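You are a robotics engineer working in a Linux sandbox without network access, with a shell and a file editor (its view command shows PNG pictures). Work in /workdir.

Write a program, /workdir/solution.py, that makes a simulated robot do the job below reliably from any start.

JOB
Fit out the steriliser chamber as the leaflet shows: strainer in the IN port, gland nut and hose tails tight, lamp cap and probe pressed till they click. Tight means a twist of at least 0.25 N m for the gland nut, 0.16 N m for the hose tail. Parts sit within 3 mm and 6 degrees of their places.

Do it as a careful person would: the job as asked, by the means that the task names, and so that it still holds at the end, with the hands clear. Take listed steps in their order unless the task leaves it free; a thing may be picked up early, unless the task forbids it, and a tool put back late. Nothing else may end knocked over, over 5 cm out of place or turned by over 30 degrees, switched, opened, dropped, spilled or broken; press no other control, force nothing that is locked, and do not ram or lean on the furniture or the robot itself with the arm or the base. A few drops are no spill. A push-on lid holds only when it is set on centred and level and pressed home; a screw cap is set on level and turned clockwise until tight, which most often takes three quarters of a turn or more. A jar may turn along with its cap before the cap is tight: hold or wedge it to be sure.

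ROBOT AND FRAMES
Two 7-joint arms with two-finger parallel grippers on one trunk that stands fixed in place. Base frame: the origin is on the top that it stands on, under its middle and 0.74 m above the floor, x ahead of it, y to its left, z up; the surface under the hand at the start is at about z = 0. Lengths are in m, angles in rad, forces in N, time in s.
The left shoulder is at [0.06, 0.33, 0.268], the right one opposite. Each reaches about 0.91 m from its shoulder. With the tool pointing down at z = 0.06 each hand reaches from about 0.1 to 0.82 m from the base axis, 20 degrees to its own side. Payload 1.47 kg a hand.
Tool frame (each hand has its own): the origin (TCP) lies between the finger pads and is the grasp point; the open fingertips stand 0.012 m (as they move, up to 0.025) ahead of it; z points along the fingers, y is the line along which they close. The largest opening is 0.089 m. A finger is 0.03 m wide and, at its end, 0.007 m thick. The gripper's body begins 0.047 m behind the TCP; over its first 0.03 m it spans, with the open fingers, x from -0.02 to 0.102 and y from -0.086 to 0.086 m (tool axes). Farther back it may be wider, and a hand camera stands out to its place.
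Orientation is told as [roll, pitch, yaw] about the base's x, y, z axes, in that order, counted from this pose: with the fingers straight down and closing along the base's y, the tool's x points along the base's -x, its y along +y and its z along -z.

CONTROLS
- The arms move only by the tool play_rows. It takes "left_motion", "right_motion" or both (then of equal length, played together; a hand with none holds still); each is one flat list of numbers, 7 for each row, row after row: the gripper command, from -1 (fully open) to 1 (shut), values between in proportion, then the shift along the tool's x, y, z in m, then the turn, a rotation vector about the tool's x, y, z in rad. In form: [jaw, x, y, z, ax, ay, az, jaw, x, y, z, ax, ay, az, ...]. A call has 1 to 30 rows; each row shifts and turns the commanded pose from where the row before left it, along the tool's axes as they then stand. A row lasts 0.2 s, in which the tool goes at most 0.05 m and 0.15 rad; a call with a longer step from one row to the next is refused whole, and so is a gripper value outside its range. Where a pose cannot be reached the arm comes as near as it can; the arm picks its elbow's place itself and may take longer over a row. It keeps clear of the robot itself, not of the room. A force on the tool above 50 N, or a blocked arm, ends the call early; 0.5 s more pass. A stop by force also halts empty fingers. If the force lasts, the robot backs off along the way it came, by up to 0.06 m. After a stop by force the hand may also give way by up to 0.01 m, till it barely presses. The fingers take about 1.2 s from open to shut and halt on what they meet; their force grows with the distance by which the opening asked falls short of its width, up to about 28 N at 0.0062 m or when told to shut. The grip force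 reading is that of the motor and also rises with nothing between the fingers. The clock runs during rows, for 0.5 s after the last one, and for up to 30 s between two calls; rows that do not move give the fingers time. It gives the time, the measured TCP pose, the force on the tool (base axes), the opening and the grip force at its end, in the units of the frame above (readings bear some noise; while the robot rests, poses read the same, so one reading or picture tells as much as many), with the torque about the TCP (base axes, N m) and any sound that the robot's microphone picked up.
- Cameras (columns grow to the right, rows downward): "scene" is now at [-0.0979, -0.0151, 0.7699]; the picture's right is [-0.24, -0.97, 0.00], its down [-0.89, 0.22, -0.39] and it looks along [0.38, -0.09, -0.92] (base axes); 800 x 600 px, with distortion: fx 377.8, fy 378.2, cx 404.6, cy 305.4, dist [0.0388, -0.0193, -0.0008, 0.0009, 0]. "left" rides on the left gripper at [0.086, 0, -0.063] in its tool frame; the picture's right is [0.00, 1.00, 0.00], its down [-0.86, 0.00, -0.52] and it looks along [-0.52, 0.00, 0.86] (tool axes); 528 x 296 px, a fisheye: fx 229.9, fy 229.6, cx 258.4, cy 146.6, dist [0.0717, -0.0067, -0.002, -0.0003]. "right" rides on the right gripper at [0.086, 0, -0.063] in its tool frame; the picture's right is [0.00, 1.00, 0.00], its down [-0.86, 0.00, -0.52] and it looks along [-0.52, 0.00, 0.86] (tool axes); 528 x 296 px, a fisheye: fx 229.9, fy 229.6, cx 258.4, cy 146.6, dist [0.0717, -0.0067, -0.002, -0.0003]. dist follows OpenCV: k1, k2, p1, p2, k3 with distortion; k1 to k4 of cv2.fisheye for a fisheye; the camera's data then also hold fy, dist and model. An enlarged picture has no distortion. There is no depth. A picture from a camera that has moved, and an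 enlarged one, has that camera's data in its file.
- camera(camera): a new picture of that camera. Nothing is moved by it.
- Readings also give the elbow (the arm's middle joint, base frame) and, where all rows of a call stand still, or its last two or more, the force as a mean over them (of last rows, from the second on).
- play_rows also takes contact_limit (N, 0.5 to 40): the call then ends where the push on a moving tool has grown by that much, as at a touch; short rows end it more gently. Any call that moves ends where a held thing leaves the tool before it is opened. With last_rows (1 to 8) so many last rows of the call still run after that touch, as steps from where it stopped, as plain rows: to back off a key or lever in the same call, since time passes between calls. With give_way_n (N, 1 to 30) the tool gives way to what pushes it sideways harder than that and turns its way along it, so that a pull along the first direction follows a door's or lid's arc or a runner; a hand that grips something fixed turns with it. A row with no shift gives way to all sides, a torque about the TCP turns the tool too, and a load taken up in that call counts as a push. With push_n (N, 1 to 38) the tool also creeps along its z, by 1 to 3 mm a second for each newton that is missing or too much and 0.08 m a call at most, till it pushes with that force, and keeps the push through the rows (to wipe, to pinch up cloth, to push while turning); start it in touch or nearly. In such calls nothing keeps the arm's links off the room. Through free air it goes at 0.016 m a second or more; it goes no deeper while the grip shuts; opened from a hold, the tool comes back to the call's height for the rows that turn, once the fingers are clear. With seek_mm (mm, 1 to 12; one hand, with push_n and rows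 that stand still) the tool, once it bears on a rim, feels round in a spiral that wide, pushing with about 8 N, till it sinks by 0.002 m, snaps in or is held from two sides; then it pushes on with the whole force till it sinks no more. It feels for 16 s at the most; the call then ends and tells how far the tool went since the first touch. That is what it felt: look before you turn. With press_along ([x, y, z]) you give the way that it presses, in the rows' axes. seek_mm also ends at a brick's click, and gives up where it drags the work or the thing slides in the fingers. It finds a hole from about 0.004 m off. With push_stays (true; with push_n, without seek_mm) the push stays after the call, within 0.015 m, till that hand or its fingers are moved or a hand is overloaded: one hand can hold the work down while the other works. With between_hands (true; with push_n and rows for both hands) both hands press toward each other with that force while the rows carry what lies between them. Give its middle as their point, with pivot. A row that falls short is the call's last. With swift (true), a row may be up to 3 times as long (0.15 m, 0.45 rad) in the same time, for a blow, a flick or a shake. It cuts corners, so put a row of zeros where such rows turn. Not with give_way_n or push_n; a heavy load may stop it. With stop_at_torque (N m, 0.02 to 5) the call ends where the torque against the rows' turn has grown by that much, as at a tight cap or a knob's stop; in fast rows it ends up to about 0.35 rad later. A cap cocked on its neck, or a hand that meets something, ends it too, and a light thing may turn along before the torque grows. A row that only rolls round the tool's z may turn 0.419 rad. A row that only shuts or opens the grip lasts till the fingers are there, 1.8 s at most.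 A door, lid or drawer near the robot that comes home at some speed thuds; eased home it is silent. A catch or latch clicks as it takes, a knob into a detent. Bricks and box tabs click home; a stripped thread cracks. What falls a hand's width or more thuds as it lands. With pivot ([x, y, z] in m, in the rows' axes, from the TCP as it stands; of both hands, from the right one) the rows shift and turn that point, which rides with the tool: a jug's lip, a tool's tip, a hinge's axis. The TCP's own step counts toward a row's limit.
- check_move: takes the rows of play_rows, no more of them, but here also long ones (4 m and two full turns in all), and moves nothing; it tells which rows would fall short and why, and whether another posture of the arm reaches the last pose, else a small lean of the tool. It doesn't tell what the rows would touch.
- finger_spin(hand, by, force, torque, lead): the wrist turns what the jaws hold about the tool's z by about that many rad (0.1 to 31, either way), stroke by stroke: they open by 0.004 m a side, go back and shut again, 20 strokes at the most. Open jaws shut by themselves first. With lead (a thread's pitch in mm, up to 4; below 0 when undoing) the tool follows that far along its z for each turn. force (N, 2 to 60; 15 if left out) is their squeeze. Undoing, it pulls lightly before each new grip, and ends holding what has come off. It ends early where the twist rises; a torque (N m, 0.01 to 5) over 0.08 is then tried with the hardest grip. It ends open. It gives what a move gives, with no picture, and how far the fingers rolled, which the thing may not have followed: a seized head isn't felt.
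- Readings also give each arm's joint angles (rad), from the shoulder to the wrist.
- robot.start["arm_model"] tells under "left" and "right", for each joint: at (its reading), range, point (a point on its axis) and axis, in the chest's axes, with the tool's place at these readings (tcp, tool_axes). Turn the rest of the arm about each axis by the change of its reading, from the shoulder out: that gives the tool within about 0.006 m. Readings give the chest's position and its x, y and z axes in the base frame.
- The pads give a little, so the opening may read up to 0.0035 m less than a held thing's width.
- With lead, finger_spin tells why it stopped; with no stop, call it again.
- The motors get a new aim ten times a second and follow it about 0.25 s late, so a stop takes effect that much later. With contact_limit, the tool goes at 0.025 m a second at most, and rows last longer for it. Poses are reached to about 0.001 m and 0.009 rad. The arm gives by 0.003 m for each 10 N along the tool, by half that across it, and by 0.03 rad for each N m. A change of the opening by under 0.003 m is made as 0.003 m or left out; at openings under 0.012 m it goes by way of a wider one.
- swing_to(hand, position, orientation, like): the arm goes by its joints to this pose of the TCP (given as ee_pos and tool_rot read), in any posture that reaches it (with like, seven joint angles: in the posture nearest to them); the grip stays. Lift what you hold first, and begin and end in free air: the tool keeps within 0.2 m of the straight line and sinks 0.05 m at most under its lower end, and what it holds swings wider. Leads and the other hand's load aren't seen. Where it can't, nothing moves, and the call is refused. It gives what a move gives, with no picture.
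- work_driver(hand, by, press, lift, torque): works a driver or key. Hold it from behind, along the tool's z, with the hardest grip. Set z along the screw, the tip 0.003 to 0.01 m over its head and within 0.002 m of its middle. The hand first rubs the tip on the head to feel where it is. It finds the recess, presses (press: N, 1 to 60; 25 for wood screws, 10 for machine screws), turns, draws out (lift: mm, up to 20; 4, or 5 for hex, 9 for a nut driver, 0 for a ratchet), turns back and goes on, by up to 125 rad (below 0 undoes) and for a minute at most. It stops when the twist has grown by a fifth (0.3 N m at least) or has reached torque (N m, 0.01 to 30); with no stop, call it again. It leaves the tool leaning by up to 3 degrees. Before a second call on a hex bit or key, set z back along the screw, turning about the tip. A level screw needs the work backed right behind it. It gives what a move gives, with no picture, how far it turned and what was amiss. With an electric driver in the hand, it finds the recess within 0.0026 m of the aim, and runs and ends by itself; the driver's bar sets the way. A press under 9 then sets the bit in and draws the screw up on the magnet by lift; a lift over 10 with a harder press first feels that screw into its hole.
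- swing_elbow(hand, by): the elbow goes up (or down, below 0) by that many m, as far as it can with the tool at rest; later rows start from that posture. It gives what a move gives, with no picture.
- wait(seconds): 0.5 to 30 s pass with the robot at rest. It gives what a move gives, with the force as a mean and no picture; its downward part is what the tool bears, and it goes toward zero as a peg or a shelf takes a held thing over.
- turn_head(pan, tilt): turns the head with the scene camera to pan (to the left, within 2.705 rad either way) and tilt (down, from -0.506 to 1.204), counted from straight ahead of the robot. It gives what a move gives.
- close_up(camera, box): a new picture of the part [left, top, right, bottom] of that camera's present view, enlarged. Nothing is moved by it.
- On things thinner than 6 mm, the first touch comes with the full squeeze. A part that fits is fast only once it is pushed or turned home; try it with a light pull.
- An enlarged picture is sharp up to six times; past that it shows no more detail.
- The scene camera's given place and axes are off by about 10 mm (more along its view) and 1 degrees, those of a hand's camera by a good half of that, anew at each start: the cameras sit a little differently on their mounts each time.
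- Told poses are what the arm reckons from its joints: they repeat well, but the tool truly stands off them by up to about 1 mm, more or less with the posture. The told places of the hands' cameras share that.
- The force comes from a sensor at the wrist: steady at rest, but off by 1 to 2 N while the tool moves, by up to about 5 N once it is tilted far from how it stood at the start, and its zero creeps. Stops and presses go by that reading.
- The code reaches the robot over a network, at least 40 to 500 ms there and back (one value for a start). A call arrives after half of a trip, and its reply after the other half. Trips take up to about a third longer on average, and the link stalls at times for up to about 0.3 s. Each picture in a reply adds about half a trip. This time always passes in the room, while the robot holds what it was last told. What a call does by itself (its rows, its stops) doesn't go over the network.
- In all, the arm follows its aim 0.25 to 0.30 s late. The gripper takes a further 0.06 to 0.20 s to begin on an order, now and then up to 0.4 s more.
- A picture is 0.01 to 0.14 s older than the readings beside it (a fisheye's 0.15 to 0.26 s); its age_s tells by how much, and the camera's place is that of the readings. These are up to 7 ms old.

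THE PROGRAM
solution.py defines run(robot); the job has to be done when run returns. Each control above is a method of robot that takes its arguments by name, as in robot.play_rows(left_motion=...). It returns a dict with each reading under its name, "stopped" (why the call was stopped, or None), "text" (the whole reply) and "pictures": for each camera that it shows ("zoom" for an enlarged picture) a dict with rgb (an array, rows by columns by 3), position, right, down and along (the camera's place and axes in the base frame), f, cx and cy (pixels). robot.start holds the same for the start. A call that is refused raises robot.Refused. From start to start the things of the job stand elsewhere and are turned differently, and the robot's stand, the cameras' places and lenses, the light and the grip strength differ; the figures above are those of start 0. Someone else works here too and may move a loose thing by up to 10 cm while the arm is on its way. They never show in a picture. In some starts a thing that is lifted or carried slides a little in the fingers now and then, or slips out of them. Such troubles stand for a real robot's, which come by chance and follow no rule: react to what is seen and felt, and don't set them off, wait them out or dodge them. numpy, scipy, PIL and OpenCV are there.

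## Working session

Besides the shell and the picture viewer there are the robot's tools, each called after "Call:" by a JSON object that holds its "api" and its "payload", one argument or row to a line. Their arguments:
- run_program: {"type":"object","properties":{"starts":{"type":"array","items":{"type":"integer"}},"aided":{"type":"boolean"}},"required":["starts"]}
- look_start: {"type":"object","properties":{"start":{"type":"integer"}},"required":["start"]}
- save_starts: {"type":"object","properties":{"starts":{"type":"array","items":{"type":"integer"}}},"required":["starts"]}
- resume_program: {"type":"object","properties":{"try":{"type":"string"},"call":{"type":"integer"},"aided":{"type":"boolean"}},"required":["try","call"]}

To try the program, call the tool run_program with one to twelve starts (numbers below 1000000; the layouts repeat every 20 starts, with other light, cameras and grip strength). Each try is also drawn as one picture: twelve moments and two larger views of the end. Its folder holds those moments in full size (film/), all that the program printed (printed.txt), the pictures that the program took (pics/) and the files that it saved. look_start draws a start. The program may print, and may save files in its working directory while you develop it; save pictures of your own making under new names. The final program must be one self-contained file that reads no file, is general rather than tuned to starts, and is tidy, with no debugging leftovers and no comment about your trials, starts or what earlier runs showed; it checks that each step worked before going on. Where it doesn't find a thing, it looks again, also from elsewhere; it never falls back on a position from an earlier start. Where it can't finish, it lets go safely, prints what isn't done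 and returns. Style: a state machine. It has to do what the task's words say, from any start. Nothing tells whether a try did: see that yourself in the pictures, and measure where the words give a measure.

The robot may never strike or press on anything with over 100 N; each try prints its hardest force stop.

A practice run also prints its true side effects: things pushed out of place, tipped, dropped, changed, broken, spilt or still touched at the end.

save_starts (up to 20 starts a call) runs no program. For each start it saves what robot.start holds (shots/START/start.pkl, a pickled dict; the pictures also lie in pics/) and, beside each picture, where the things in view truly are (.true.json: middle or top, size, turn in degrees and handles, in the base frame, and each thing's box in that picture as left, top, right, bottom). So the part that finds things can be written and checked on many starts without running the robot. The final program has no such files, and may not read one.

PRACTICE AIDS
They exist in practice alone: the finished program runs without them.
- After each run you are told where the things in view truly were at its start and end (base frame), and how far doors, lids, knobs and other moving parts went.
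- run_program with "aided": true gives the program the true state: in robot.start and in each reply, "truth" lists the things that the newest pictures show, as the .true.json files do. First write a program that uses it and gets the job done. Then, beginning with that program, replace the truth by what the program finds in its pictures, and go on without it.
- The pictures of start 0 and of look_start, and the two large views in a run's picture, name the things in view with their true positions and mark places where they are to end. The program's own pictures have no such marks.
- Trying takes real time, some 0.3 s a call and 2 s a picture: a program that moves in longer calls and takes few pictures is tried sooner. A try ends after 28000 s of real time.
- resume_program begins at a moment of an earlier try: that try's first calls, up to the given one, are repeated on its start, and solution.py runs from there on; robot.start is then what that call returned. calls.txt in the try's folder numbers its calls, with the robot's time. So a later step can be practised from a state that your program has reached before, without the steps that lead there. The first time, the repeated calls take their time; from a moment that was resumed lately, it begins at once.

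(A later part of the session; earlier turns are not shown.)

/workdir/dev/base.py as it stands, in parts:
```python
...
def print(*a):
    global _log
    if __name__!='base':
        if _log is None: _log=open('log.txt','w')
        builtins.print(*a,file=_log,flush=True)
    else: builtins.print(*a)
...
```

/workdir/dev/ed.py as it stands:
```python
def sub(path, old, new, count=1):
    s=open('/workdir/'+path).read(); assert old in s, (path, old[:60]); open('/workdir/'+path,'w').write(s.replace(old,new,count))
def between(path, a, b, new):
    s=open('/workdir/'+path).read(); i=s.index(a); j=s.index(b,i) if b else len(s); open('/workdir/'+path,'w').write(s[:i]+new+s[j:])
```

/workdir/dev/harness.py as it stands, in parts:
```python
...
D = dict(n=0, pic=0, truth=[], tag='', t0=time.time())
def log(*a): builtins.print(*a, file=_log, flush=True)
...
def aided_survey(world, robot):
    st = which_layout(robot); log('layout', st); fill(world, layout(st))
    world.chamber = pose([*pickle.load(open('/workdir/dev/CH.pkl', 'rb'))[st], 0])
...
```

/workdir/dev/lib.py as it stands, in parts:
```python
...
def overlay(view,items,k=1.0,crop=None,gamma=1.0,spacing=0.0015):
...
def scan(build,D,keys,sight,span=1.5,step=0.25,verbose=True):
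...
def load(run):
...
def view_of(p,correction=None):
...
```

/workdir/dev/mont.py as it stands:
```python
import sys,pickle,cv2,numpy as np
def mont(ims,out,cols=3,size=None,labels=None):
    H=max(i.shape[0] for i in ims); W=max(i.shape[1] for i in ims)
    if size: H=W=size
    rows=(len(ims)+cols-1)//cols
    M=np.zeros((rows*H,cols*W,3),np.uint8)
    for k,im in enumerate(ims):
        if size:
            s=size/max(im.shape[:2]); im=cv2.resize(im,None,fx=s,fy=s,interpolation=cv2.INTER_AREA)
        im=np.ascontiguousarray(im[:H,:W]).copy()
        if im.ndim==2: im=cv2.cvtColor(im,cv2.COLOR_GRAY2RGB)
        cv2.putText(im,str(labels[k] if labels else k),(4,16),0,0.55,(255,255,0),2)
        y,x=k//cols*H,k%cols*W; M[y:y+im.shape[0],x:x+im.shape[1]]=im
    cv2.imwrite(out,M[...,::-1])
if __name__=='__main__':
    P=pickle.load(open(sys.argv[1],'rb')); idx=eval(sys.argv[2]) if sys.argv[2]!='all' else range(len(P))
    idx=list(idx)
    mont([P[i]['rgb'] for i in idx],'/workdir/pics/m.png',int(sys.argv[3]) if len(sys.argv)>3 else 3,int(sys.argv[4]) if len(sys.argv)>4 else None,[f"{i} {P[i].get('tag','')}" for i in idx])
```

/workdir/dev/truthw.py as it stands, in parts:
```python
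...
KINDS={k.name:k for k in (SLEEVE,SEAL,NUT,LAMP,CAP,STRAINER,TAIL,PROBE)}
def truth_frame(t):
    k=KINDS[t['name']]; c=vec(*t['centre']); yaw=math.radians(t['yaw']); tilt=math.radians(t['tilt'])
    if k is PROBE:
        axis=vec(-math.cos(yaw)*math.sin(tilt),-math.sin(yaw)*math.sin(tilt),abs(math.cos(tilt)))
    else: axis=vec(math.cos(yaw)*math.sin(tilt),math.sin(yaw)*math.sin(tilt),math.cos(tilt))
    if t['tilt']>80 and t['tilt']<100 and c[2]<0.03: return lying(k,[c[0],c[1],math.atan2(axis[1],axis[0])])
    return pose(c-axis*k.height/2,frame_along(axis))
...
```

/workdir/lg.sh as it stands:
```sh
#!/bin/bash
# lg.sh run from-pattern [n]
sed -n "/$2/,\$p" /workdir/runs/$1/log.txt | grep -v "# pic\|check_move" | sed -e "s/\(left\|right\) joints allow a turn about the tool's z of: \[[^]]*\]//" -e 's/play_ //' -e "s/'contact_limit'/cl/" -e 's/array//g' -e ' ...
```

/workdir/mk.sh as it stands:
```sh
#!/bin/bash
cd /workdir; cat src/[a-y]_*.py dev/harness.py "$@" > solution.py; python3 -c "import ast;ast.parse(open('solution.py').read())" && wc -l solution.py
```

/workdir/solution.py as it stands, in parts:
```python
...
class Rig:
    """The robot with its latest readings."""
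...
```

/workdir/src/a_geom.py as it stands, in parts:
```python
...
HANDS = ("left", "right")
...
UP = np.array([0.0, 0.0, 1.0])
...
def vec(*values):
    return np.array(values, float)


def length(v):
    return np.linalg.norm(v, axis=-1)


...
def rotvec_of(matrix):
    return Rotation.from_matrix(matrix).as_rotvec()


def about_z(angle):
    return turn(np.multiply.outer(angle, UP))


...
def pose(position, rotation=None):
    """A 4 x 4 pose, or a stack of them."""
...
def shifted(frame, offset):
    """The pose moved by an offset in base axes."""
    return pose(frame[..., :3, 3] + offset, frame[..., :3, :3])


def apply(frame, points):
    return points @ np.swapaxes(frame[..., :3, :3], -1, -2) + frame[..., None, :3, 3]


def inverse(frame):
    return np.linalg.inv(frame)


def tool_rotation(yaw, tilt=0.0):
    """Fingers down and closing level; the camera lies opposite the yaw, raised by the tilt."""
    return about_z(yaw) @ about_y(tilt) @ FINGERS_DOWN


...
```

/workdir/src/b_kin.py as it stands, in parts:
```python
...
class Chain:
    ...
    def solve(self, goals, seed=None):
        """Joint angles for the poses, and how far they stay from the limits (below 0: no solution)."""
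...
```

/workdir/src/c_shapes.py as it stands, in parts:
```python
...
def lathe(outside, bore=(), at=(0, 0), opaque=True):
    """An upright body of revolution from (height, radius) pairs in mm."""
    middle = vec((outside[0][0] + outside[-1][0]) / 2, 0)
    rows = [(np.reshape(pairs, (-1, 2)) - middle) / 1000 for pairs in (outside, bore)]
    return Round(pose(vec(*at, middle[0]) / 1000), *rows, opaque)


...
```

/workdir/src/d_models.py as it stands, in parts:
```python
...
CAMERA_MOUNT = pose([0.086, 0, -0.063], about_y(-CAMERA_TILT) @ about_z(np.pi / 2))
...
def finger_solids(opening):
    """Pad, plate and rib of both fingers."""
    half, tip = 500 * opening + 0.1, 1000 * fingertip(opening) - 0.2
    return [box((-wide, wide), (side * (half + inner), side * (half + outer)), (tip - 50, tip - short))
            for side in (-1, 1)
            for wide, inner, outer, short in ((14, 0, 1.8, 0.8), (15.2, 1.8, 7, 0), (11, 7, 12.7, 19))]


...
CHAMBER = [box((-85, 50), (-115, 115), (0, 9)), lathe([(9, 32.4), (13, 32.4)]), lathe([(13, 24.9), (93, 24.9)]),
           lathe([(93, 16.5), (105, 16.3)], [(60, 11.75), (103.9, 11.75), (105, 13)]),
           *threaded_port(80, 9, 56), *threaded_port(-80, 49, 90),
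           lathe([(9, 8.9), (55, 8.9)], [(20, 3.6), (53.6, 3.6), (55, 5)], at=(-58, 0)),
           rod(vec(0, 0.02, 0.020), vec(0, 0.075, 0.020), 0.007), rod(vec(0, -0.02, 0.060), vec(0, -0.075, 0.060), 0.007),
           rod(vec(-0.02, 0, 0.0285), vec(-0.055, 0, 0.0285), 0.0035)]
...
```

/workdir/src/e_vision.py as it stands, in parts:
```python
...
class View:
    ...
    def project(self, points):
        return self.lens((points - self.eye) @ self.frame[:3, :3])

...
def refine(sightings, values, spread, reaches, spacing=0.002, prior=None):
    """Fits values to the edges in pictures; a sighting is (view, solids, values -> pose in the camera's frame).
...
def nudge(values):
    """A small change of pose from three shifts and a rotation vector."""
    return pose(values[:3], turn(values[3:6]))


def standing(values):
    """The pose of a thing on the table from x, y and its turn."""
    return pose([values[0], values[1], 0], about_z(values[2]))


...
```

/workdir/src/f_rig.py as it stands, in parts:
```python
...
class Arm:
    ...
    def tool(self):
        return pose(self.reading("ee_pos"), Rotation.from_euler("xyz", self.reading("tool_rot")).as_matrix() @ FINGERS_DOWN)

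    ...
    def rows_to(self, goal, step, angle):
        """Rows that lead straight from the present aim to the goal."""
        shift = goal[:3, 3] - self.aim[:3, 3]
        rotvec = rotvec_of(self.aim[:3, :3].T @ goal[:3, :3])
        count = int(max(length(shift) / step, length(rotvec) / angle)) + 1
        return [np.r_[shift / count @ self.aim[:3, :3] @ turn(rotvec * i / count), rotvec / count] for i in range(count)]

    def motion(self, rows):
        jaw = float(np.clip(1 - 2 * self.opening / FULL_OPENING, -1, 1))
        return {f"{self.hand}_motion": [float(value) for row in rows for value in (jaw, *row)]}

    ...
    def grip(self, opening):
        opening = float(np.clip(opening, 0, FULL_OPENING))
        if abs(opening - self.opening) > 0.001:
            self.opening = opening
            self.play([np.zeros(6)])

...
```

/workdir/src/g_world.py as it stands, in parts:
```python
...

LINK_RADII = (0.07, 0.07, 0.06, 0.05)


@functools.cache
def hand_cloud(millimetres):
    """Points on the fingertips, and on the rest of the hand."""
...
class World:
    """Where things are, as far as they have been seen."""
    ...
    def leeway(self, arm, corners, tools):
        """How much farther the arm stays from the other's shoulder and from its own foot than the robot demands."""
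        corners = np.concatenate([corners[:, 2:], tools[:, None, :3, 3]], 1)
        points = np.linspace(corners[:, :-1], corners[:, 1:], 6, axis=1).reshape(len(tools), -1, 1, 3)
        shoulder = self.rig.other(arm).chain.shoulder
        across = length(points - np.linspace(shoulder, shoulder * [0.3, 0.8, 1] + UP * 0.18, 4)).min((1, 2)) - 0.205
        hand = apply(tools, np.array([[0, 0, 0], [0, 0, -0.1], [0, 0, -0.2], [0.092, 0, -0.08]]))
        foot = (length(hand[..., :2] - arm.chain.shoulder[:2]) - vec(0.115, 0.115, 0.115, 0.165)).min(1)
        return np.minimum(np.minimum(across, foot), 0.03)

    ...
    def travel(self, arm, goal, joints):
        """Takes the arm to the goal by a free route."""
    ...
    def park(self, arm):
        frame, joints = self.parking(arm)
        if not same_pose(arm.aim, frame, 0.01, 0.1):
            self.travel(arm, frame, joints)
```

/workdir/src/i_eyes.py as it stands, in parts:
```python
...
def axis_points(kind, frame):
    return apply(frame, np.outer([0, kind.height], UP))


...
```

```bash
cd /workdir/dev && grep -h "LOCATE hose\|LOCATE temp" ../runs/013_start*/log.txt | sed 's/array//' | cut -c1-170 | awk '!s[$0]++' | head -40; python3 - <<'E'
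from lib import *
for st in (0,1,3,5,6,7):
    P=load(f'013_start{st}'); print(st,[(i,p['tag'].split(':')[0][0]) for i,p in enumerate(P) if 'locate' in p['tag'] and p['tag'][:4] in('tail','prob')])
E
```

```text
LOCATE hose tail [0.26 0.29] [ 333.9 -215.4   15.7] err (([-0.1, -2.4, -0.3]), -102.0, 90) bearing -101.1
LOCATE hose tail [0.15 0.16] [ 328.4 -227.7   15.7] err (([-13.6,   8.3,  -0.3]), 175.0, 90) bearing -166.6
LOCATE hose tail [0.2  0.18] [ 345.1 -228.4   15.7] err (([ 0.1,  7.6, -0.3]), -4.0, 90) bearing -7.9
LOCATE hose tail [0.19 0.21] [ 350.9 -228.4   15.7] err (([ 0.9,  7.6, -0.3]), -4.0, 90) bearing -7.8
LOCATE hose tail [0.2  0.22] [ 350.7 -228.6   15.7] err (([ 0.7,  7.4, -0.3]), -4.0, 90) bearing -7.8
LOCATE hose tail [0.21 0.18] [ 354.4 -228.8   15.7] err (([-1.6,  7.2, -0.3]), -4.0, 90) bearing -8.0
LOCATE hose tail [0.2 0.2] [ 355.8 -228.3   15.7] err (([-1.2,  7.7,  0.7]), -4.0, 90) bearing -7.6
LOCATE hose tail [0.33 0.24] [ 78.4 -84.8  15.7] err (([-0.6,  1.2, -0.3]), -119.0, 90) bearing -118.9
LOCATE hose tail [0.44 0.3 ] [ 298.7 -241.4   15.7] err (([ 0.7,  0.6, -0.3]), -150.0, 90) bearing -59.3
LOCATE hose tail [0.47 0.32] [ 460.2 -317.4   23. ] err (([0.2, 1.6, 0. ]), 100.0, 0) bearing 0.0
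LOCATE temperature probe [0.42 0.52] [218.2  11.8   9.5] err (([ 0.2,  1.8, -0.5]), 10.0, 90) bearing -170.3
LOCATE temperature probe [0.42 0.54] [217.8  13.7   9.5] err (([-0.2,  3.7, -0.5]), 10.0, 90) bearing -168.6
LOCATE temperature probe [0.46 0.55] [217.8  11.8   9.5] err (([-0.2,  1.8, -0.5]), 10.0, 90) bearing -169.6
LOCATE temperature probe [0.07 0.03] [203.7  -2.4   9.5] err (([-14.3, -12.4,  -0.5]), 10.0, 90) bearing -143.8
LOCATE temperature probe [0.07 0.03] [203.2  -1.8   9.5] err (([-14.8, -11.8,  -0.5]), 10.0, 90) bearing -144.3
LOCATE temperature probe [0.07 0.03] [203.9  -5.4   9.5] err (([-14.1, -15.4,  -0.5]), 10.0, 90) bearing -154.5
LOCATE temperature probe [0.07 0.02] [203.8  -2.4   9.5] err (([-14.2, -12.4,  -0.5]), 10.0, 90) bearing -143.7
LOCATE hose tail [0.46 0.32] [ 306.5 -252.    15.7] err (([ 1.5, -3. , -0.3]), -58.0, 90) bearing -57.6
LOCATE hose tail [0.5  0.38] [ 440.4 -461.1   23. ] err (([ 0.4, -1.1,  0. ]), 76.0, 0) bearing 0.0
LOCATE hose tail [0.45 0.35] [ 401.6 -325.6   15.7] err (([-0.4, -1.6, -0.3]), -119.0, 90) bearing -118.9
LOCATE hose tail [0.45 0.35] [ 401.8 -319.4   23. ] err (([ 0.8, -0.4,  0. ]), 60.0, 0) bearing 0.0
LOCATE temperature probe [0.48 0.65] [153.9  34.2   9.5] err (([ 0.9, -0.8, -0.5]), -173.0, 90) bearing 7.2
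LOCATE hose tail [0.47 0.39] [ 179.5 -453.3   15.7] err (([-1.5, -1.3, -0.3]), 56.0, 90) bearing 54.9
LOCATE hose tail [0.51 0.37] [ 319.2 -441.8   23. ] err (([-0.8, -0.8,  0. ]), -122.0, 0) bearing 0.0
LOCATE hose tail [0.51 0.42] [ 210.8 -333.    15.7] err (([-1.2, -1. , -0.3]), -39.0, 90) bearing -39.7
LOCATE temperature probe [0.49 0.64] [354.   35.5   9.5] err (([ 0. , -0.5, -0.5]), -104.0, 90) bearing 75.5
LOCATE hose tail [0.38 0.3 ] [  48.2 -139.9   15.7] err (([ 0.2, -0.9, -0.3]), 27.0, 90) bearing 25.8
LOCATE hose tail [0.17 0.14] [  47.9 -140.5   15.7] err (([-11.1,  -3.5,  -0.3]), -63.0, 90) bearing -56.0
LOCATE hose tail [0.14 0.14] [  50.5 -142.3   15.7] err (([-9.5, -4.3,  0.7]), -63.0, 90) bearing -56.5
LOCATE hose tail [0.15 0.12] [  49.4 -140.5   15.7] err (([-10.6,  -2.5,   0.7]), -63.0, 90) bearing -58.7
LOCATE hose tail [0.16 0.12] [  46.6 -137.1   15.7] err (([-13.4,   0.9,   0.7]), -63.0, 90) bearing -57.0
LOCATE hose tail [0.14 0.12] [  46.6 -137.3   15.7] err (([-13.4,   0.7,   0.7]), -63.0, 90) bearing -57.5
LOCATE hose tail [0.15 0.14] [  51.  -141.7   15.7] err (([-10. ,  -4.7,   0.7]), -63.0, 90) bearing -57.3
LOCATE hose tail [0.49 0.31] [ 407.3 -203.8   15.7] err (([ 1.3, -1.8, -0.3]), -78.0, 90) bearing -78.8
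LOCATE hose tail [0.47 0.36] [ 401.9 -138.4   23. ] err (([ 1.9, -1.4,  0. ]), 98.0, 0) bearing 0.0
LOCATE temperature probe [0.21 0.13] [213.1 181.1   9.5] err (([ 3.1, 15.1, -0.5]), 114.0, 90) bearing -41.5
LOCATE temperature probe [0.19 0.13] [212.6 181.5   9.5] err (([ 2.6, 15.5,  0.5]), 114.0, 90) bearing -41.5
LOCATE temperature probe [0.18 0.13] [212.6 182.    9.5] err (([ 2.6, 15. ,  0.5]), 113.0, 90) bearing -42.5
LOCATE temperature probe [0.2  0.13] [212.1 182.    9.5] err (([ 3.1, 15. ,  0.5]), 113.0, 90) bearing -42.4
LOCATE temperature probe [0.21 0.14] [212.1 182.1   9.5] err (([ 3.1, 15.1,  0.5]), 113.0, 90) bearing -42.5
0 [(59, 't'), (62, 't'), (64, 't'), (66, 't'), (68, 't'), (70, 't'), (72, 't')]
1 [(58, 't'), (60, 't'), (62, 't'), (76, 'p'), (79, 'p'), (82, 'p'), (85, 'p'), (87, 'p'), (89, 'p'), (91, 'p')]
3 [(53, 't'), (55, 't'), (63, 't'), (65, 't'), (73, 'p')]
5 [(55, 't'), (57, 't'), (65, 't'), (74, 'p')]
6 [(52, 't'), (55, 't'), (57, 't'), (59, 't'), (61, 't'), (63, 't'), (65, 't'), (67, 't'), (70, 't'), (77, 'p'), (79, 'p'), (81, 'p'), (83, 'p'), (85, 'p'), (87, 'p'), (89, 'p')]
7 [(58, 't'), (60, 't'), (63, 't'), (65, 't'), (67, 't'), (69, 't'), (71, 't'), (80, 'p'), (85, 'p')]
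```

```bash
cd /workdir && cat > dev/x4.py <<'E'
import re
def run(robot):
    rig = Rig(robot); world = World(rig); D['world'] = world
    aided_survey(world, robot); arm = rig.arms[1]; sh = arm.chain.shoulder
    for a in rig.arms: world.park(a)
    arm.grip(0.045)
    b = -0.3; out = vec(math.cos(b), math.sin(b), 0)
    for name, yaw, tilts in (('camfar', b + np.pi, (0, -0.3, -0.56, -0.8, -1.02, -1.25)), ('camnear', b, (0, 0.3, 0.56, 0.8, 1.02)), ('side', b + np.pi / 2, (0, 0.56)), ('diag', b + np.pi * 0.75, (0, -0.56, -1.02))):
        for tilt in tilts:
            f = pose(sh * [1, 1, 0] + out * 0.26 + UP * 0.12, tool_rotation(yaw, tilt)); q, m = arm.chain.solve(f)
            try: world.travel(arm, f, q[0])
            except Setback as e: log('RES', name, tilt, e); continue
            res = []
            for z in (0.025, 0.055, 0.09):
                begin = arm.aim; mid = shifted(f, UP * (z - 0.12)); rows = arm.rows_to(mid, 0.2, 1); arm.aim = mid
                rows += arm.rows_to(shifted(mid, -out * 0.1), 0.2, 1); arm.aim = shifted(mid, -out * 0.1)
                rows += arm.rows_to(shifted(mid, -out * 0.21), 0.005001, 1); arm.aim = begin
                t = robot.check_move(**arm.motion(rows))['text']; m = re.search(r'row (\d+)[^;]*', t)
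                res.append((z, round(0.16 - 0.005 * (int(m.group(1)) - 2), 3), t[m.end() - 22:m.end()]) if m else None)
            log('RES', name, tilt, res)
    log('RES', t)
E
./mk.sh dev/x4.py
```

```text
1443 solution.py
```

Call:
{"api": "run_program", "payload": {
  "starts": [3],
  "aided": true
}}

```text
start 3: the program ran to its end; ended at 68 s after 77 calls; force stops 0; side effects: none; picture: runs/020_start3/film.png
truly, at the start (base frame, m): quartz sleeve middle [0.417, 0.253, 0.056], turned -115.0 degrees; sleeve seal middle [0.468, 0.026, 0.004], turned 119.0 degrees; purple lamp middle [0.394, 0.203, 0.065], turned -115.0 degrees; inlet strainer middle [0.471, -0.057, 0.016], turned -139.0 degrees; gland nut middle [0.249, -0.166, 0.011], turned -81.0 degrees; lamp cap middle [0.32, -0.424, 0.016], turned 112.0 degrees; hose tail middle [0.305, -0.249, 0.016], turned -58.0 degrees; hose tail middle [0.402, -0.324, 0.016], turned -119.0 degrees; temperature probe middle [0.153, 0.035, 0.01], turned -173.0 degrees; lamp block middle [0.386, 0.185, 0.014], turned -115.0 degrees; leaflet middle [0.614, -0.089, 0.133], turned -87.0 degrees
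truly, at the end (base frame, m): quartz sleeve middle [0.417, 0.253, 0.056], turned -115.0 degrees; sleeve seal middle [0.468, 0.026, 0.004], turned 119.0 degrees; purple lamp middle [0.394, 0.203, 0.065], turned -115.0 degrees; inlet strainer middle [0.471, -0.057, 0.016], turned -139.0 degrees; gland nut middle [0.249, -0.166, 0.011], turned -81.0 degrees; lamp cap middle [0.32, -0.424, 0.016], turned 112.0 degrees; hose tail middle [0.305, -0.249, 0.016], turned -58.0 degrees; hose tail middle [0.402, -0.324, 0.016], turned -119.0 degrees; temperature probe middle [0.153, 0.035, 0.01], turned -173.0 degrees; parts box middle [0.63, -0.53, 0.058], turned -96.0 degrees; leaflet middle [0.614, -0.089, 0.133], turned -87.0 degrees
```

```bash
cd /workdir && grep -A3 "^RES" runs/020*/log.txt | grep -v "#" | cut -c1-600
```

```text
RES camfar 0 [(0.025, 0.16, '(1 is at the shoulder)'), (0.055, 0.16, '(1 is at the shoulder)'), (0.09, 0.14, '(1 is at the shoulder)')]
RES camfar -0.3 [(0.025, 0.1, " meet the robot's body"), (0.055, 0.1, " meet the robot's body"), (0.09, 0.1, " meet the robot's body")]
RES camfar -0.56 [(0.025, 0.09, " meet the robot's body"), (0.055, 0.1, " meet the robot's body"), (0.09, 0.1, " meet the robot's body")]
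RES camfar -0.8 [(0.025, 0.09, " meet the robot's body"), (0.055, 0.105, " meet the robot's body"), (0.09, 0.105, " meet the robot's body")]
RES camfar -1.02 [(0.025, 0.09, " meet the robot's body"), (0.055, 0.105, " meet the robot's body"), (0.09, 0.105, " meet the robot's body")]
RES camfar -1.25 [(0.025, 0.1, " meet the robot's body"), (0.055, 0.105, " meet the robot's body"), (0.09, 0.1, " meet the robot's body")]
RES camnear 0 [(0.025, 0.16, " meet the robot's body"), (0.055, 0.16, " meet the robot's body"), (0.09, 0.16, " meet the robot's body")]
RES camnear 0.3 [(0.025, 0.16, " meet the robot's body"), (0.055, 0.145, " meet the robot's body"), (0.09, 0.14, " meet the robot's body")]
RES camnear 0.56 [(0.025, 0.125, " meet the robot's body"), (0.055, 0.115, " meet the robot's body"), (0.09, 0.11, " meet the robot's body")]
RES camnear 0.8 [(0.025, 0.09, " meet the robot's body"), (0.055, 0.105, " meet the robot's body"), (0.09, 0.105, " meet the robot's body")]
RES camnear 1.02 [(0.025, 0.09, " meet the robot's body"), (0.055, 0.105, " meet the robot's body"), (0.09, 0.105, " meet the robot's body")]
RES side 0 [(0.025, 0.16, '(1 is at the shoulder)'), (0.055, 0.16, '(1 is at the shoulder)'), (0.09, 0.14, '(1 is at the shoulder)')]
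RES side 0.56 [(0.025, 0.15, " meet the robot's body"), (0.055, 0.145, " meet the robot's body"), (0.09, 0.135, " meet the robot's body")]
RES diag 0 [(0.025, 0.16, " meet the robot's body"), (0.055, 0.16, '(1 is at the shoulder)'), (0.09, 0.14, '(1 is at the shoulder)')]
RES diag -0.56 [(0.025, 0.105, " meet the robot's body"), (0.055, 0.115, " meet the robot's body"), (0.09, 0.115, " meet the robot's body")]
RES diag -1.02 [(0.025, 0.11, " meet the robot's body"), (0.055, 0.12, " meet the robot's body"), (0.09, 0.115, " meet the robot's body")]
RES right hand would fall short: row 11, 12, 13, 14, 15, 16, 17, 18, 19, 20, 21, 22, 23, 24 (row 11: the arm would meet the robot's body; short by 0.007 m and 0.0 rad; no clear posture reaches the last pose from here)
```

```bash
cd /workdir/dev && python3 - <<'E'
from ed import *
between('src/g_world.py','        hand = apply(tools, np.array([[0, 0, 0]','        return np.minimum(np.minimum(across','''        hand = apply(tools, HAND_POINTS[:, :3])
        demanded = HAND_POINTS[:, 3] - 0.014 * np.clip((0.053 - hand[..., 2]) / 0.025, 0, 1)
        foot = (length(hand[..., :2] - arm.chain.shoulder[:2]) - demanded).min(1)
''')
sub('src/g_world.py','LINK_RADII = (0.07, 0.07, 0.06, 0.05)\n','''LINK_RADII = (0.07, 0.07, 0.06, 0.05)
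# Points of the hand, each with the distance that the robot keeps between it and the axis of the arm's foot.
HAND_POINTS = np.array([[0, 0, 0, 0.112], [0, 0, -0.1, 0.125], [0, 0, -0.2, 0.165], [0.092, 0, -0.08, 0.095],
                        [0, 0.06, -0.05, 0.095], [0, -0.06, -0.05, 0.095]])
''')
E
python3 - <<'E'
from lib import *
ims=[];labs=[]
for st,i in ((3,53),(5,55),(6,52),(3,55),(5,57),(3,73),(5,74),(1,76)):
    P=load(f'013_start{st}'); p=P[i]; v=view_of(p); name='hose tail' if p['tag'][0]=='t' else 'temperature probe'
    c=[t for t in p['truth'] if t['name']==name]; F=min([truth_frame(t) for t in c],key=lambda F:length(F[:3,3]-v.eye))
    u=v.project(axis_points(KINDS[name],F)).mean(0); r=130
    ims.append(overlay(v,[(KINDS[name].solids,F)],2,[u[0]-r,u[1]-r,u[0]+r,u[1]+r],0.6,0.002)); labs.append(f'{st}/{i}')
mont(ims,'../pics/m.png',4,400,labs)
E
```

```text
Traceback (most recent call last):
  File "<stdin>", line 7, in <module>
  File "/workdir/dev/lib.py", line 11, in overlay
    im=cv2.resize(im,None,fx=k,fy=k,interpolation=cv2.INTER_CUBIC)
cv2.error: OpenCV(4.12.0) /io/opencv/modules/imgproc/src/resize.cpp:4208: error: (-215:Assertion failed) !ssize.empty() in function 'resize'
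```

View /workdir/pics/m.png

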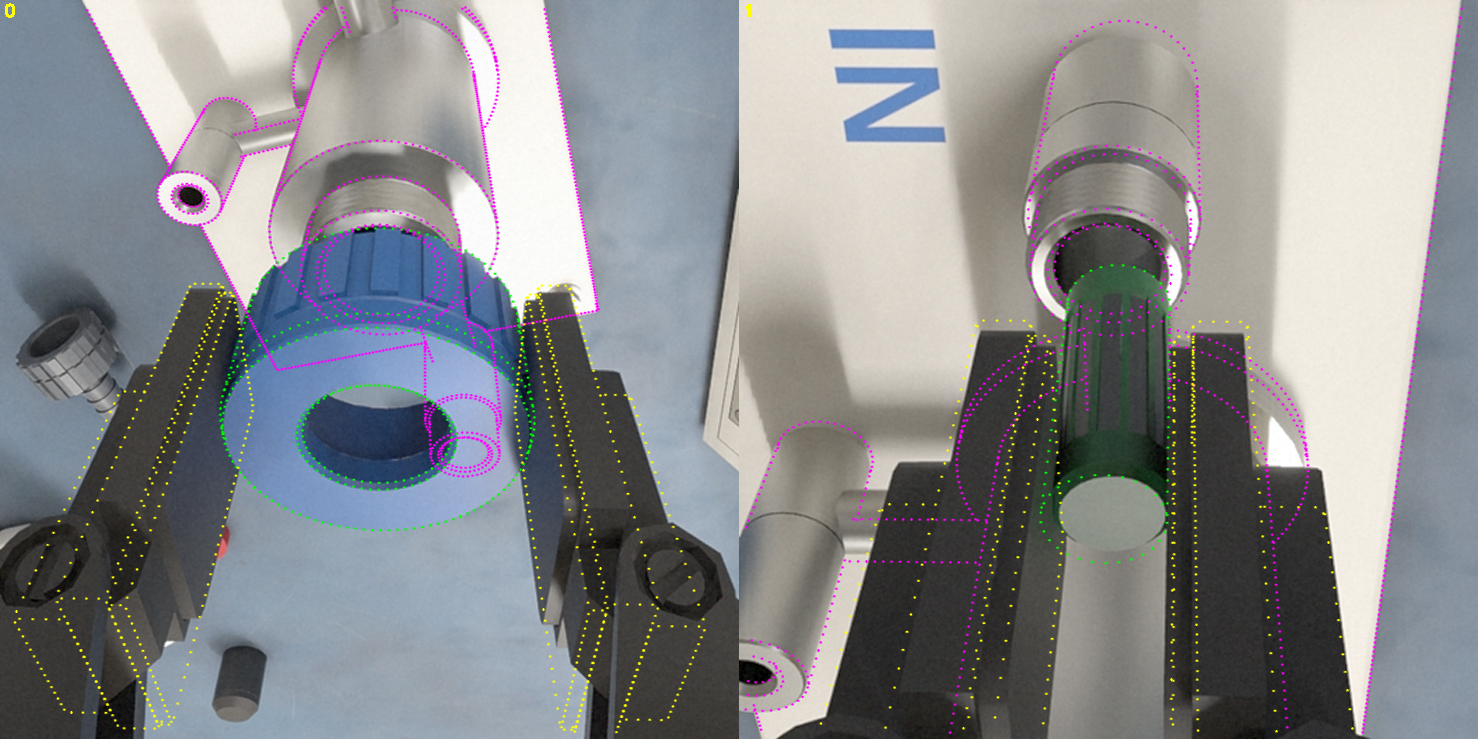

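```bash
cd /workdir/dev && cat >> lib.py <<'E'
def recal(P):
    SP=vec(.02,.02,.2,.005,.005,.008,.01,.01,.01)
    for h in HANDS:
        cal=[p for p in P if p['cam']==h and 'calibrate' in p['tag']]; rest=[p for p in P if p['cam']==h and 'calibrate' not in p['tag']]
        if not rest: continue
        c=rest[0]['correction']; ch=rest[0]['chamber']; x=np.r_[ch[:2,3],0,c[:3,3],rotvec_of(c[:3,:3])]; pr=np.r_[x[:3],np.zeros(6)]; S=[]
        for k,p in enumerate(cal):
            v=view_of(p,c); w=p['state'][h+'_grip_width']
            if k%2: v.blockers=v.blockers[6:]; S.append((v,finger_solids(w),lambda x:inverse(CAMERA_MOUNT@nudge(x[3:]))))
            else: S.append((v,CHAMBER,lambda x,t=v.told:inverse(t@nudge(x[3:]))@standing(x)))
        x,s=refine(S,x,SP,[0.003,0.002,0.001,0.0008],prior=pr)
        for p in rest: p['correction']=nudge(x[3:]); p['chamber']=standing(x)
    return P
def crop_overlay(v,kind,F,k=2,extra=0.012,spacing=0.002):
    pts=axis_points(kind,F); u=v.project(pts).mean(0); r=(kind.height/2+extra)*v.focal[0]/length(pts.mean(0)-v.eye)
    return overlay(v,[(kind.solids,F)],400/(2*r),[u[0]-r,u[1]-r,u[0]+r,u[1]+r],0.6,spacing)
E
cat > t8.py <<'E'
from lib import *
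ims=[];labs=[];S=[]
for st,ii in ((3,(53,55,63,65,73)),(5,(55,57,65,74)),(6,(52,)),(1,(58,76))):
    P=recal(load(f'013_start{st}'))
    for i in ii:
        p=P[i]; v=view_of(p); name='hose tail' if p['tag'][0]=='t' else 'temperature probe'; k=KINDS[name]
        F=min([F for n,F,f in p['parts'] if n==name],key=lambda F:length(F[:3,3]-v.tool[:3,3]))
        S.append((p,name,F)); ims.append(crop_overlay(v,k,F,spacing=0.003)); labs.append(f'{st}/{i}')
pickle.dump(S,open('S8.pkl','wb'))
mont(ims,'../pics/m.png',4,380,labs)
E
python3 t8.py
```

```text
(no output)
```

View /workdir/pics/m.png

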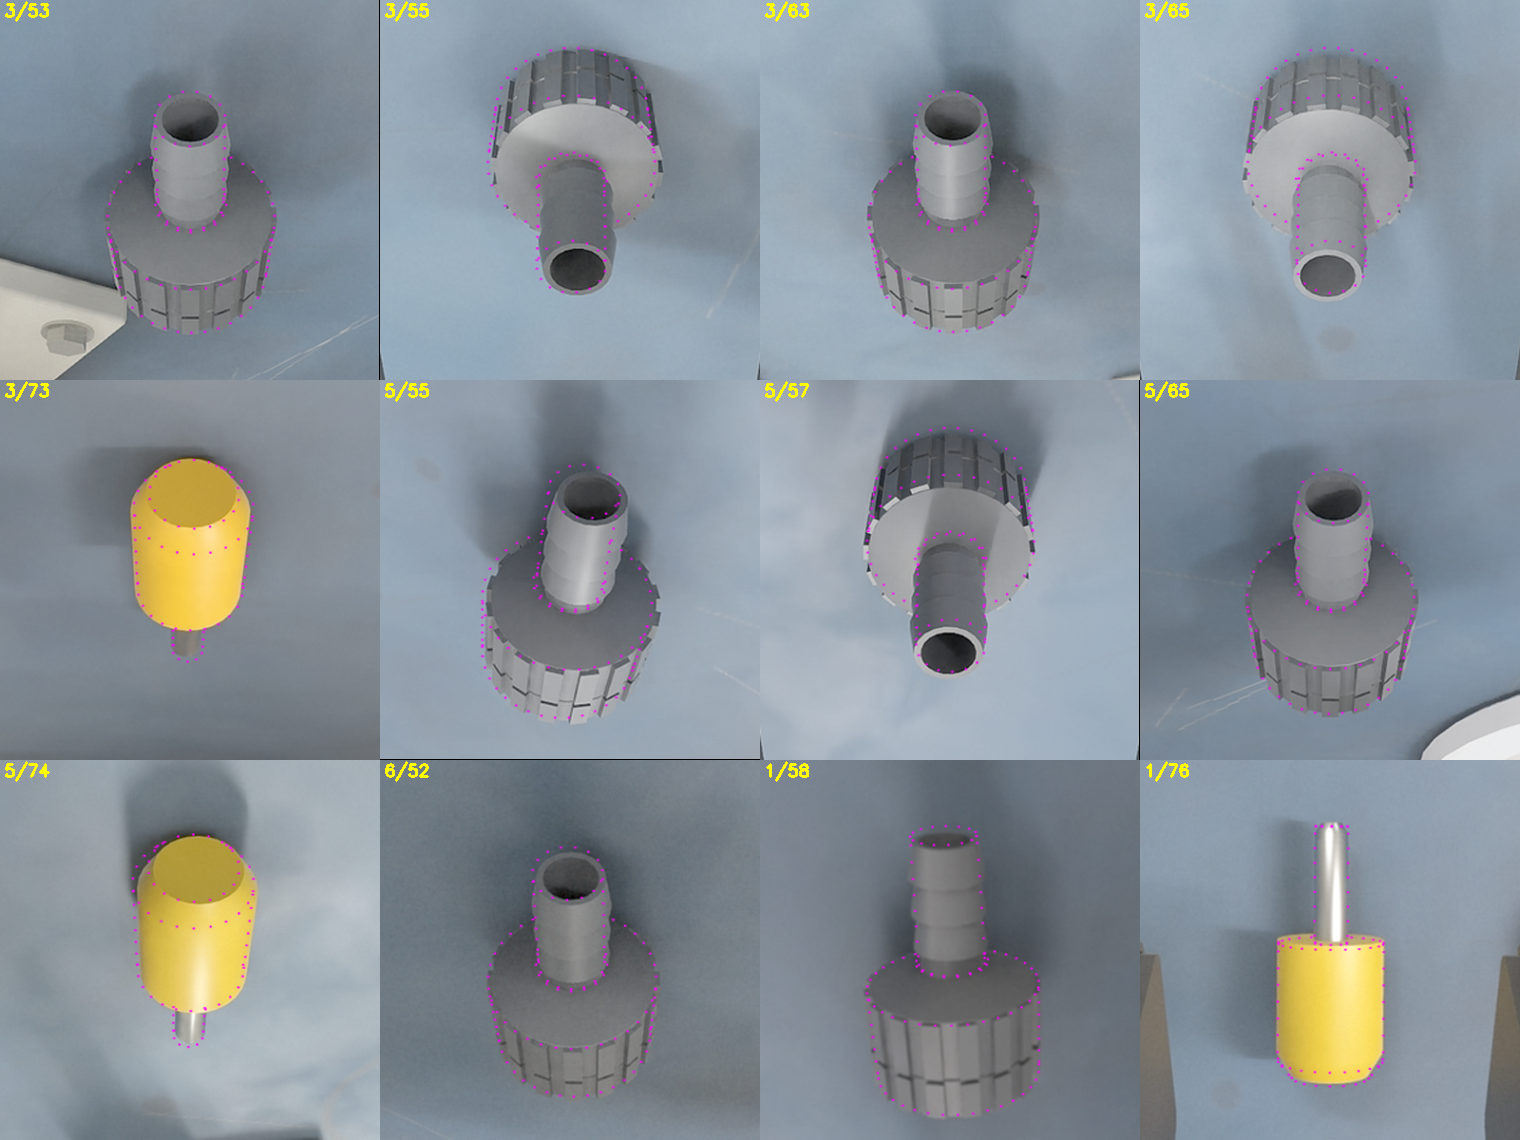

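```bash
cd /workdir/dev && cat > t9.py <<'E'
from lib import *
S=pickle.load(open('S8.pkl','rb'))
def tail(D): return [lathe([(0,D['R']),(D['h1'],D['R'])],[(0,10.5),(12,10.5)]),lathe([(D['h1'],D['rc']),(D['h2'],D['r2'])]),lathe([(D['h2'],D['rb']),(D['h3'],D['rb']),(D['H'],D['rt'])],[(30,D['ri']),(D['H'],D['ri'])])]
def probe(D): return [lathe([(0,D['s']),(D['h0'],D['s'])]),lathe([(D['h0'],D['R']),(D['h1'],D['R']),(D['H'],D['rt'])])]
for name,build,D in (('hose tail',tail,dict(R=15.7,h1=18.5,rc=14.8,h2=22,r2=5.6,rb=6.1,h3=39,H=46,rt=5.3,ri=4.3)),('temperature probe',probe,dict(s=2.8,h0=21,R=9.5,h1=42,H=45,rt=7))):
    k=KINDS[name]; V=[(view_of(p),F) for p,n,F in S if n==name]
    for it in range(3):
        sol=build(D); W=[]; out=[]
        for v,F in V:
            up=F[2,2]>0.7; c=axis_points(k,F).mean(0)
            at=lambda x:pose(c+x[:3],about_z(x[3]))@pose(-c)@F
            x,sh=refine([(v,sol,lambda x:inverse(v.frame)@at(x))],np.zeros(4),vec(.003,.003,.0004,1e-4 if up else .1),[.002,.001,.0006],0.001)
            W.append((v,at(x))); out.append((*(x[:3]*1e3).round(1),round(sh,2)))
        D=scan(build,D,[a for a in D if a!='H'],W,span=1.0,step=0.2,verbose=False); print(D)
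    print([tuple(map(float,o)) for o in out])
E
python3 t9.py
```

```text
{'R': 15.86, 'h1': 19.12, 'rc': 15.8, 'h2': 23.0, 'r2': 5.81, 'rb': 6.32, 'h3': 39.63, 'H': 46, 'rt': 4.52, 'ri': 4.5}
{'R': 15.95, 'h1': 19.06, 'rc': 16.0, 'h2': 24.0, 'r2': 6.09, 'rb': 6.34, 'h3': 39.99, 'H': 46, 'rt': 4.45, 'ri': 4.44}
{'R': 16.06, 'h1': 19.07, 'rc': 16.07, 'h2': 24.53, 'r2': 6.29, 'rb': 6.4, 'h3': 39.59, 'H': 46, 'rt': 4.45, 'ri': 4.44}
[(-0.1, 0.1, 0.1, 0.41), (0.2, 1.1, 0.1, 0.48), (-0.3, 0.1, 0.1, 0.46), (1.0, 1.5, 0.1, 0.48), (0.9, -0.5, -0.0, 0.32), (-0.0, -1.5, 0.1, 0.51), (-0.6, 0.1, 0.1, 0.41), (0.2, -0.1, -0.0, 0.28), (0.4, 0.7, -0.1, 0.31)]
{'s': 1.95, 'h0': 20.94, 'R': 9.51, 'h1': 41.16, 'H': 45, 'rt': 7.03}
{'s': 1.98, 'h0': 20.9, 'R': 9.53, 'h1': 41.06, 'H': 45, 'rt': 7.03}
{'s': 2.0, 'h0': 20.86, 'R': 9.54, 'h1': 41.04, 'H': 45, 'rt': 7.02}
[(0.2, 0.5, 0.1, 0.69), (0.5, -0.5, 0.0, 0.7), (0.5, 0.2, 0.0, 0.63)]
```

```bash
cd /workdir/dev && cat e8.py | head -70; cat t5.py; ls ../runs/010_start0 ../runs/010_start0/pics | head -40
```

```text
def find_plate(p):
    xs=np.arange(0.1,0.6,0.002); ys=np.arange(-0.5,0.4,0.002); X,Y=np.meshgrid(xs,ys,indexing='ij')
    uv=project(p,np.c_[X.ravel(),Y.ravel(),np.full(X.size,0.01)]).reshape(X.shape+(2,)).astype(np.float32)
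    im=cv2.remap(p['rgb'],uv[...,0],uv[...,1],cv2.INTER_LINEAR).astype(np.float32).min(2)
    k=np.zeros((68+16,115+16),np.float32)-1; k[8:-8,8:-8]=0; k/=-k.sum(); k2=np.zeros_like(k); k2[8:-8,8:-8]=1; k2[14:-14,14:-14]=0; k+=k2/k2.sum()
    s=cv2.filter2D(im,-1,k); i,j=np.unravel_index(s.argmax(),s.shape); return np.array([xs[i]+0.0175,ys[j],0])
def cyl(b,h,p,yaw,pitch=0):
    b.go(h,p,down(yaw,pitch))
def run(robot):
    b=Bot2(robot); b.st=robot.start; sg={'left':1,'right':-1}
    def both(P):
        rows={h:b.rows(h,*P[h],start=b.cmd[h]) for h in P}; n=max(len(r) for r in rows.values())
        for h in P:
            rows[h]+= [[b.jaw[h],0,0,0,0,0,0]]*(n-len(rows[h])); b.cmd[h]=(np.array(P[h][0],float),P[h][1])
        b.call('play_rows',**{h+'_motion':[float(x) for r in rows[h] for x in r] for h in P})
    def box(cam,bx,tag):
        r=b.call('close_up',camera=cam,box=[int(x) for x in bx]); p=b.keep(cam,r['pictures']['zoom'],tag); p['truth']=r.get('truth')
    both({h:([0.36,0.5*sg[h],0.36],down(0,0.5)) for h in sg})
    for h in sg:
        b.pic(h,'survey'); box(h,[130,100,398,296],'fingers')
    sc=b.pic('scene','survey'); sc['truth']=b.truth
    C=find_plate(sc); print('plate',C)
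    def sz(X,rad,tag):
        uv=project(sc,X)[0]; k=rad/np.linalg.norm(np.array(X)-sc['position'])*sc['f']
        if 0<uv[0]<800 and 0<uv[1]<600: box('scene',[max(0,uv[0]-k),max(0,uv[1]-k),min(800,uv[0]+k),min(600,uv[1]+k)],tag)
    sz(C+[0,0,0.03],0.16,'chamber')
    for t in sc['truth']:
        if t['name'] in('hose tail','lamp cap','temperature probe','inlet strainer'): sz(t['centre'],0.06,t['name'])
        if t['name']=='lamp block': sz(np.array(t['centre'])+[0,0,0.03],0.14,t['name'])
    for h in sg:
        b.jaw[h]=1-2*0.03/0.0888
        for k,(yaw,pitch,d) in enumerate([(0,0.5,0.3),(1.3*sg[h],0,0.24)]):
            R=down(yaw,pitch); al=R@np.array([-0.517,0,0.856]); p=C+[0,0,0.05]-al*d-R@[0.086,0,-0.063]
            b.go(h,p,R); b.zoom(h,C+[0,0,0.04],0.13,'cal')
            if k==0: box(h,[200,150,320,296],'fingers'); b.pic(h,'survey')
            b.jaw[h]=1-2*0.01/0.0888
        box(h,[200,150,320,296],'fingers'); b.pic(h,'survey')
        b.go(h,[0.3,0.4*sg[h],0.3],down(1.5*sg[h]))
    b.go('right',[0.3,-0.4,0.3],down(-1.5,-0.6)); b.pic('right','mast')
    b.save()
from lib import *
P=pickle.load(open('../runs/010_start0/pics.pkl','rb')); cal=pickle.load(open('cal.pkl','rb'))
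def leaf(lean,L,w=0.21,x0=-0.0965): 
    R=about_y(lean); return [Box(pose(vec(x0,0,0)+R@vec(0.002,0,L/2),R),vec(0.002,w,L/2))]
F=standing([0.536,-0.012,0])
V=[View(P[4])]+[View(P[i],nudge(cal[0,P[i]['cam']][3:])) for i in(0,2,22)]
x,s=refine([(V[0],CHAMBER,lambda x:inverse(V[0].told@nudge(x))@standing([0.32,-0.07,0]))],np.zeros(6),vec(.01,.01,.015,.017,.017,.017),[0.012,0.006,0.003,0.002]); print(x,s); V[0].frame=V[0].told@nudge(x)
B=[box((-75,75),(-65,65),(0,115))]; FB=standing([0.58,-0.53,np.radians(-96)])
K=[box((-100,100),(-28,28),(0,28))]; FK=standing([0.327,0.16,np.radians(-81)])
mont([overlay(v,[(leaf(0.47,0.297),F),(B,FB),(K,FK)],1.3 if i else 1.4,None if i else (130,40,630,340),spacing=0.012) for i,v in enumerate(V)],'../pics/m.png',2)
../runs/010_start0:
calls.txt
film
film.png
log.txt
pics
pics.pkl
printed.txt
solution.py

../runs/010_start0/pics:
000_left.json
000_left.png
000_right.json
000_right.png
000_scene.json
000_scene.png
002_left.json
002_left.png
003_zoom.json
003_zoom.png
004_right.json
004_right.png
005_zoom.json
005_zoom.png
006_scene.json
006_scene.png
007_zoom.json
007_zoom.png
008_zoom.json
008_zoom.png
009_zoom.json
009_zoom.png
010_zoom.json
010_zoom.png
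011_zoom.json
011_zoom.png
012_zoom.json
012_zoom.png
015_zoom.json
```

```bash
cd /workdir && for s in 0 6; do ./lg.sh 013_start$s "^PLAN hose" 11 200; echo; done; ./lg.sh 013_start1 "^PLAN temp" 14 200;  cd dev; python3 - <<'E'
from lib import *
ims=[];labs=[]
for st,ii in ((0,(59,60,62)),(6,(52,53,55)),(1,(76,77)),):
    P=load(f'013_start{st}')
    for i in ii: ims.append((255*(P[i]['rgb']/255.)**0.7).astype(np.uint8)); labs.append(f"{st}/{i} {P[i]['tag'][-8:]}")
mont(ims,'../pics/m.png',4,330,labs)
E
```

```text
PLAN hose tail right tilt -0.56 cost 2.4 fits False take [ 332.4 -220.7 28.6] put [ 343.3 -387.5 30.8]
 # 340 502.9 r (1,[0.0,0.0,0.0],[0.0,0.0,0.0]) p [318.7,8.7,112.6] [0.002,0.002,-1.047] F [0.1,0.4,0.1] T [-0.04,0.01,0.0] w 0.0515 0.2 
 # 341 505.1 swing r p [474.5,-170.4,385.5] [0.009,0.002,-0.834] F [0.2,0.7,-0.2] T [-0.09,0.02,0.0] w 0.0515 0.0 
 # 342 507.5 swing r p [333.0,-221.1,88.4] [-0.007,1.012,-1.789] F [1.2,0.8,-0.3] T [0.0,0.09,0.12] w 0.0515 0.1 
LOCATE hose tail [0.26 0.29] [ 333.9 -215.4 15.7] err (([-0.1,-2.4,-0.3]),-102.0,90) bearing -101.1
 # 345 510.5 r (1,[-9.7,0.5,3.3],[0.01,0.0,-0.01]) p [332.6,-223.0,79.0] [-0.005,1.013,-1.766] F [1.4,0.6,-0.2] T [0.0,0.11,0.14] w 0.0515 0.1 
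 # 346 513.9 r (13,[-42.4,0.0,26.6],[0.0,0.0,0.0]) {cl: 4.0} p [332.6,-223.1,29.0] [-0.005,1.013,-1.766] F [1.0,0.5,-0.2] T [0.01,0.08,0.11] w 0.0515 0.0 
 # 347 516.0 r (1,[0.0,0.0,0.0],[0.0,0.0,0.0]) p [332.4,-223.1,29.0] [-0.005,1.011,-1.766] F [1.0,0.5,-0.1] T [0.02,0.08,0.11] w 0.032 26.9 
 # 348 517.4 r (3,[50.8,-0.0,-31.9],[0.0,0.0,0.0]) p [331.4,-223.4,88.9] [-0.005,1.011,-1.766] F [1.3,0.6,-0.7] T [0.03,0.1,0.14] w 0.032 26.9 
 # 351 swing_to REFUSED it found no way there; nothing moved
SETBACK the right arm cannot swing there: it found no way there; nothing moved

PLAN hose tail left tilt 1.02 cost 1.8 fits False take [ 52.3 -136.8 31.5] put [ 372.1 -366.3 27.8]
 # 216 297.1 l (1,[0.0,0.0,0.0],[0.0,0.0,0.0]) p [321.5,60.6,111.4] [-0.003,-0.003,-2.092] F [0.2,-0.1,0.2] T [0.02,0.02,0.01] w 0.0516 0.0 
 # 218 299.7 l (7,[-0.5,-0.5,-180.0],[0.0,0.0,0.0]) p [321.3,60.6,291.5] [-0.002,-0.003,-2.092] F [0.0,0.0,0.0] T [0.02,0.0,0.01] w 0.0516 0.0 
 # 219 301.7 swing l p [52.6,-136.9,91.5] [-0.002,-0.55,-2.667] F [0.2,-0.1,0.0] T [0.01,0.02,0.01] w 0.0516 0.0 
LOCATE hose tail [0.38 0.3 ] [ 48.2 -139.9 15.7] err (([ 0.2,-0.9,-0.3]),27.0,90) bearing 25.8
 # 222 304.6 l (1,[5.0,1.0,8.6],[0.01,0.0,0.02]) p [53.1,-137.6,81.2] [0.0,-0.55,-2.69] F [-0.2,0.2,0.0] T [-0.02,-0.03,0.05] w 0.0516 0.0 
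 # 223 308.0 l (13,[26.2,-0.0,42.6],[0.0,0.0,0.0]) {cl: 4.0} p [52.7,-137.9,31.7] [-0.002,-0.55,-2.69] F [0.1,0.1,0.2] T [-0.01,0.01,0.02] w 0.0516 0.0 
 # 224 310.1 l (1,[0.0,0.0,0.0],[0.0,0.0,0.0]) p [52.9,-137.9,31.7] [0.0,-0.55,-2.69] F [0.1,0.0,0.1] T [-0.02,0.0,0.02] w 0.0321 21.8 
 # 225 311.7 l (3,[-31.4,0.0,-51.1],[0.0,0.0,0.0]) p [52.4,-137.6,91.4] [-0.002,-0.55,-2.69] F [0.3,0.0,-0.2] T [-0.01,0.04,0.0] w 0.0321 21.8 
 # 228 swing_to REFUSED it found no way there; nothing moved
SETBACK the left arm cannot swing there: it found no way there; nothing moved

PLAN temperature probe right tilt -1.02 cost 2.1 fits True take [203.6 7.5 31.2] put [290.2 -17.9 77.1]
 # 473 680.7 l (2,[0.0,0.0,50.0],[0.0,0.0,0.0]) p [239.0,642.3,317.9] [0.002,0.0,-2.095] F [0.2,-1.0,-0.9] T [0.13,0.04,0.0] w 0.0657 0.0 
 # 474 682.0 r (1,[0.0,0.0,0.0],[0.0,0.0,0.0]) p [486.2,-104.7,296.6] [-0.698,-0.463,2.028] F [0.3,0.7,-0.4] T [-0.05,-0.01,-0.03] w 0.0391 0.1 
 # 475 684.7 swing r p [203.2,7.6,130.8] [0.0,0.552,-2.963] F [0.4,0.6,0.0] T [-0.08,0.04,-0.04] w 0.0391 0.1 
 # 477 686.1 r (2,[-20.9,0.0,34.1],[0.0,0.0,0.0]) p [203.5,6.9,91.3] [0.0,0.552,-2.965] F [0.2,0.5,0.0] T [-0.07,0.01,-0.04] w 0.0388 0.1 
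LOCATE temperature probe [0.42 0.52] [218.2 11.8 9.5] err (([ 0.2, 1.8,-0.5]),10.0,90) bearing -170.3
 # 480 688.6 r (1,[-4.8,-1.8,8.8],[-0.0,-0.0,0.0]) p [203.8,9.5,81.2] [0.0,0.551,-2.974] F [0.3,0.8,0.0] T [-0.11,0.03,-0.06] w 0.0388 0.1 
 # 481 692.0 r (13,[-26.2,0.0,42.6],[0.0,0.0,0.0]) {cl: 4.0} p [204.3,9.2,30.7] [0.0,0.551,-2.974] F [0.2,0.5,-0.1] T [-0.07,0.01,-0.03] w 0.0388 0.0 
 # 482 694.0 r (1,[0.0,0.0,0.0],[0.0,0.0,0.0]) p [204.2,9.4,30.9] [0.0,0.551,-2.974] F [0.4,0.4,0.0] T [-0.09,0.01,-0.05] w 0.0186 16.8 
 # 483 695.5 r (3,[31.4,-0.0,-51.1],[0.0,0.0,0.0]) p [203.9,9.1,91.0] [0.0,0.551,-2.974] F [0.2,0.7,-0.5] T [-0.1,0.0,-0.05] w 0.0186 16.2 
SETBACK empty
PLAN temperature probe right tilt -1.02 cost 1.9 fits True take [203.6 7.5 31.2] put [290.2 -17.9 77.1]
 # 487 701.9 r (1,[0.0,0.0,0.0],[0.0,0.0,0.0]) p [204.1,9.1,90.8] [0.0,0.551,-2.974] F [0.0,0.6,-0.1] T [-0.09,-0.01,-0.05] w 0.0388 0.2 
 # 489 703.0 r (1,[-0.5,1.8,-0.3],[0.0,0.0,-0.0]) p [203.9,8.1,90.6] [0.0,0.551,-2.965] F [0.2,0.7,-0.1] T [-0.09,0.01,-0.06] w 0.0388 0.0 
```

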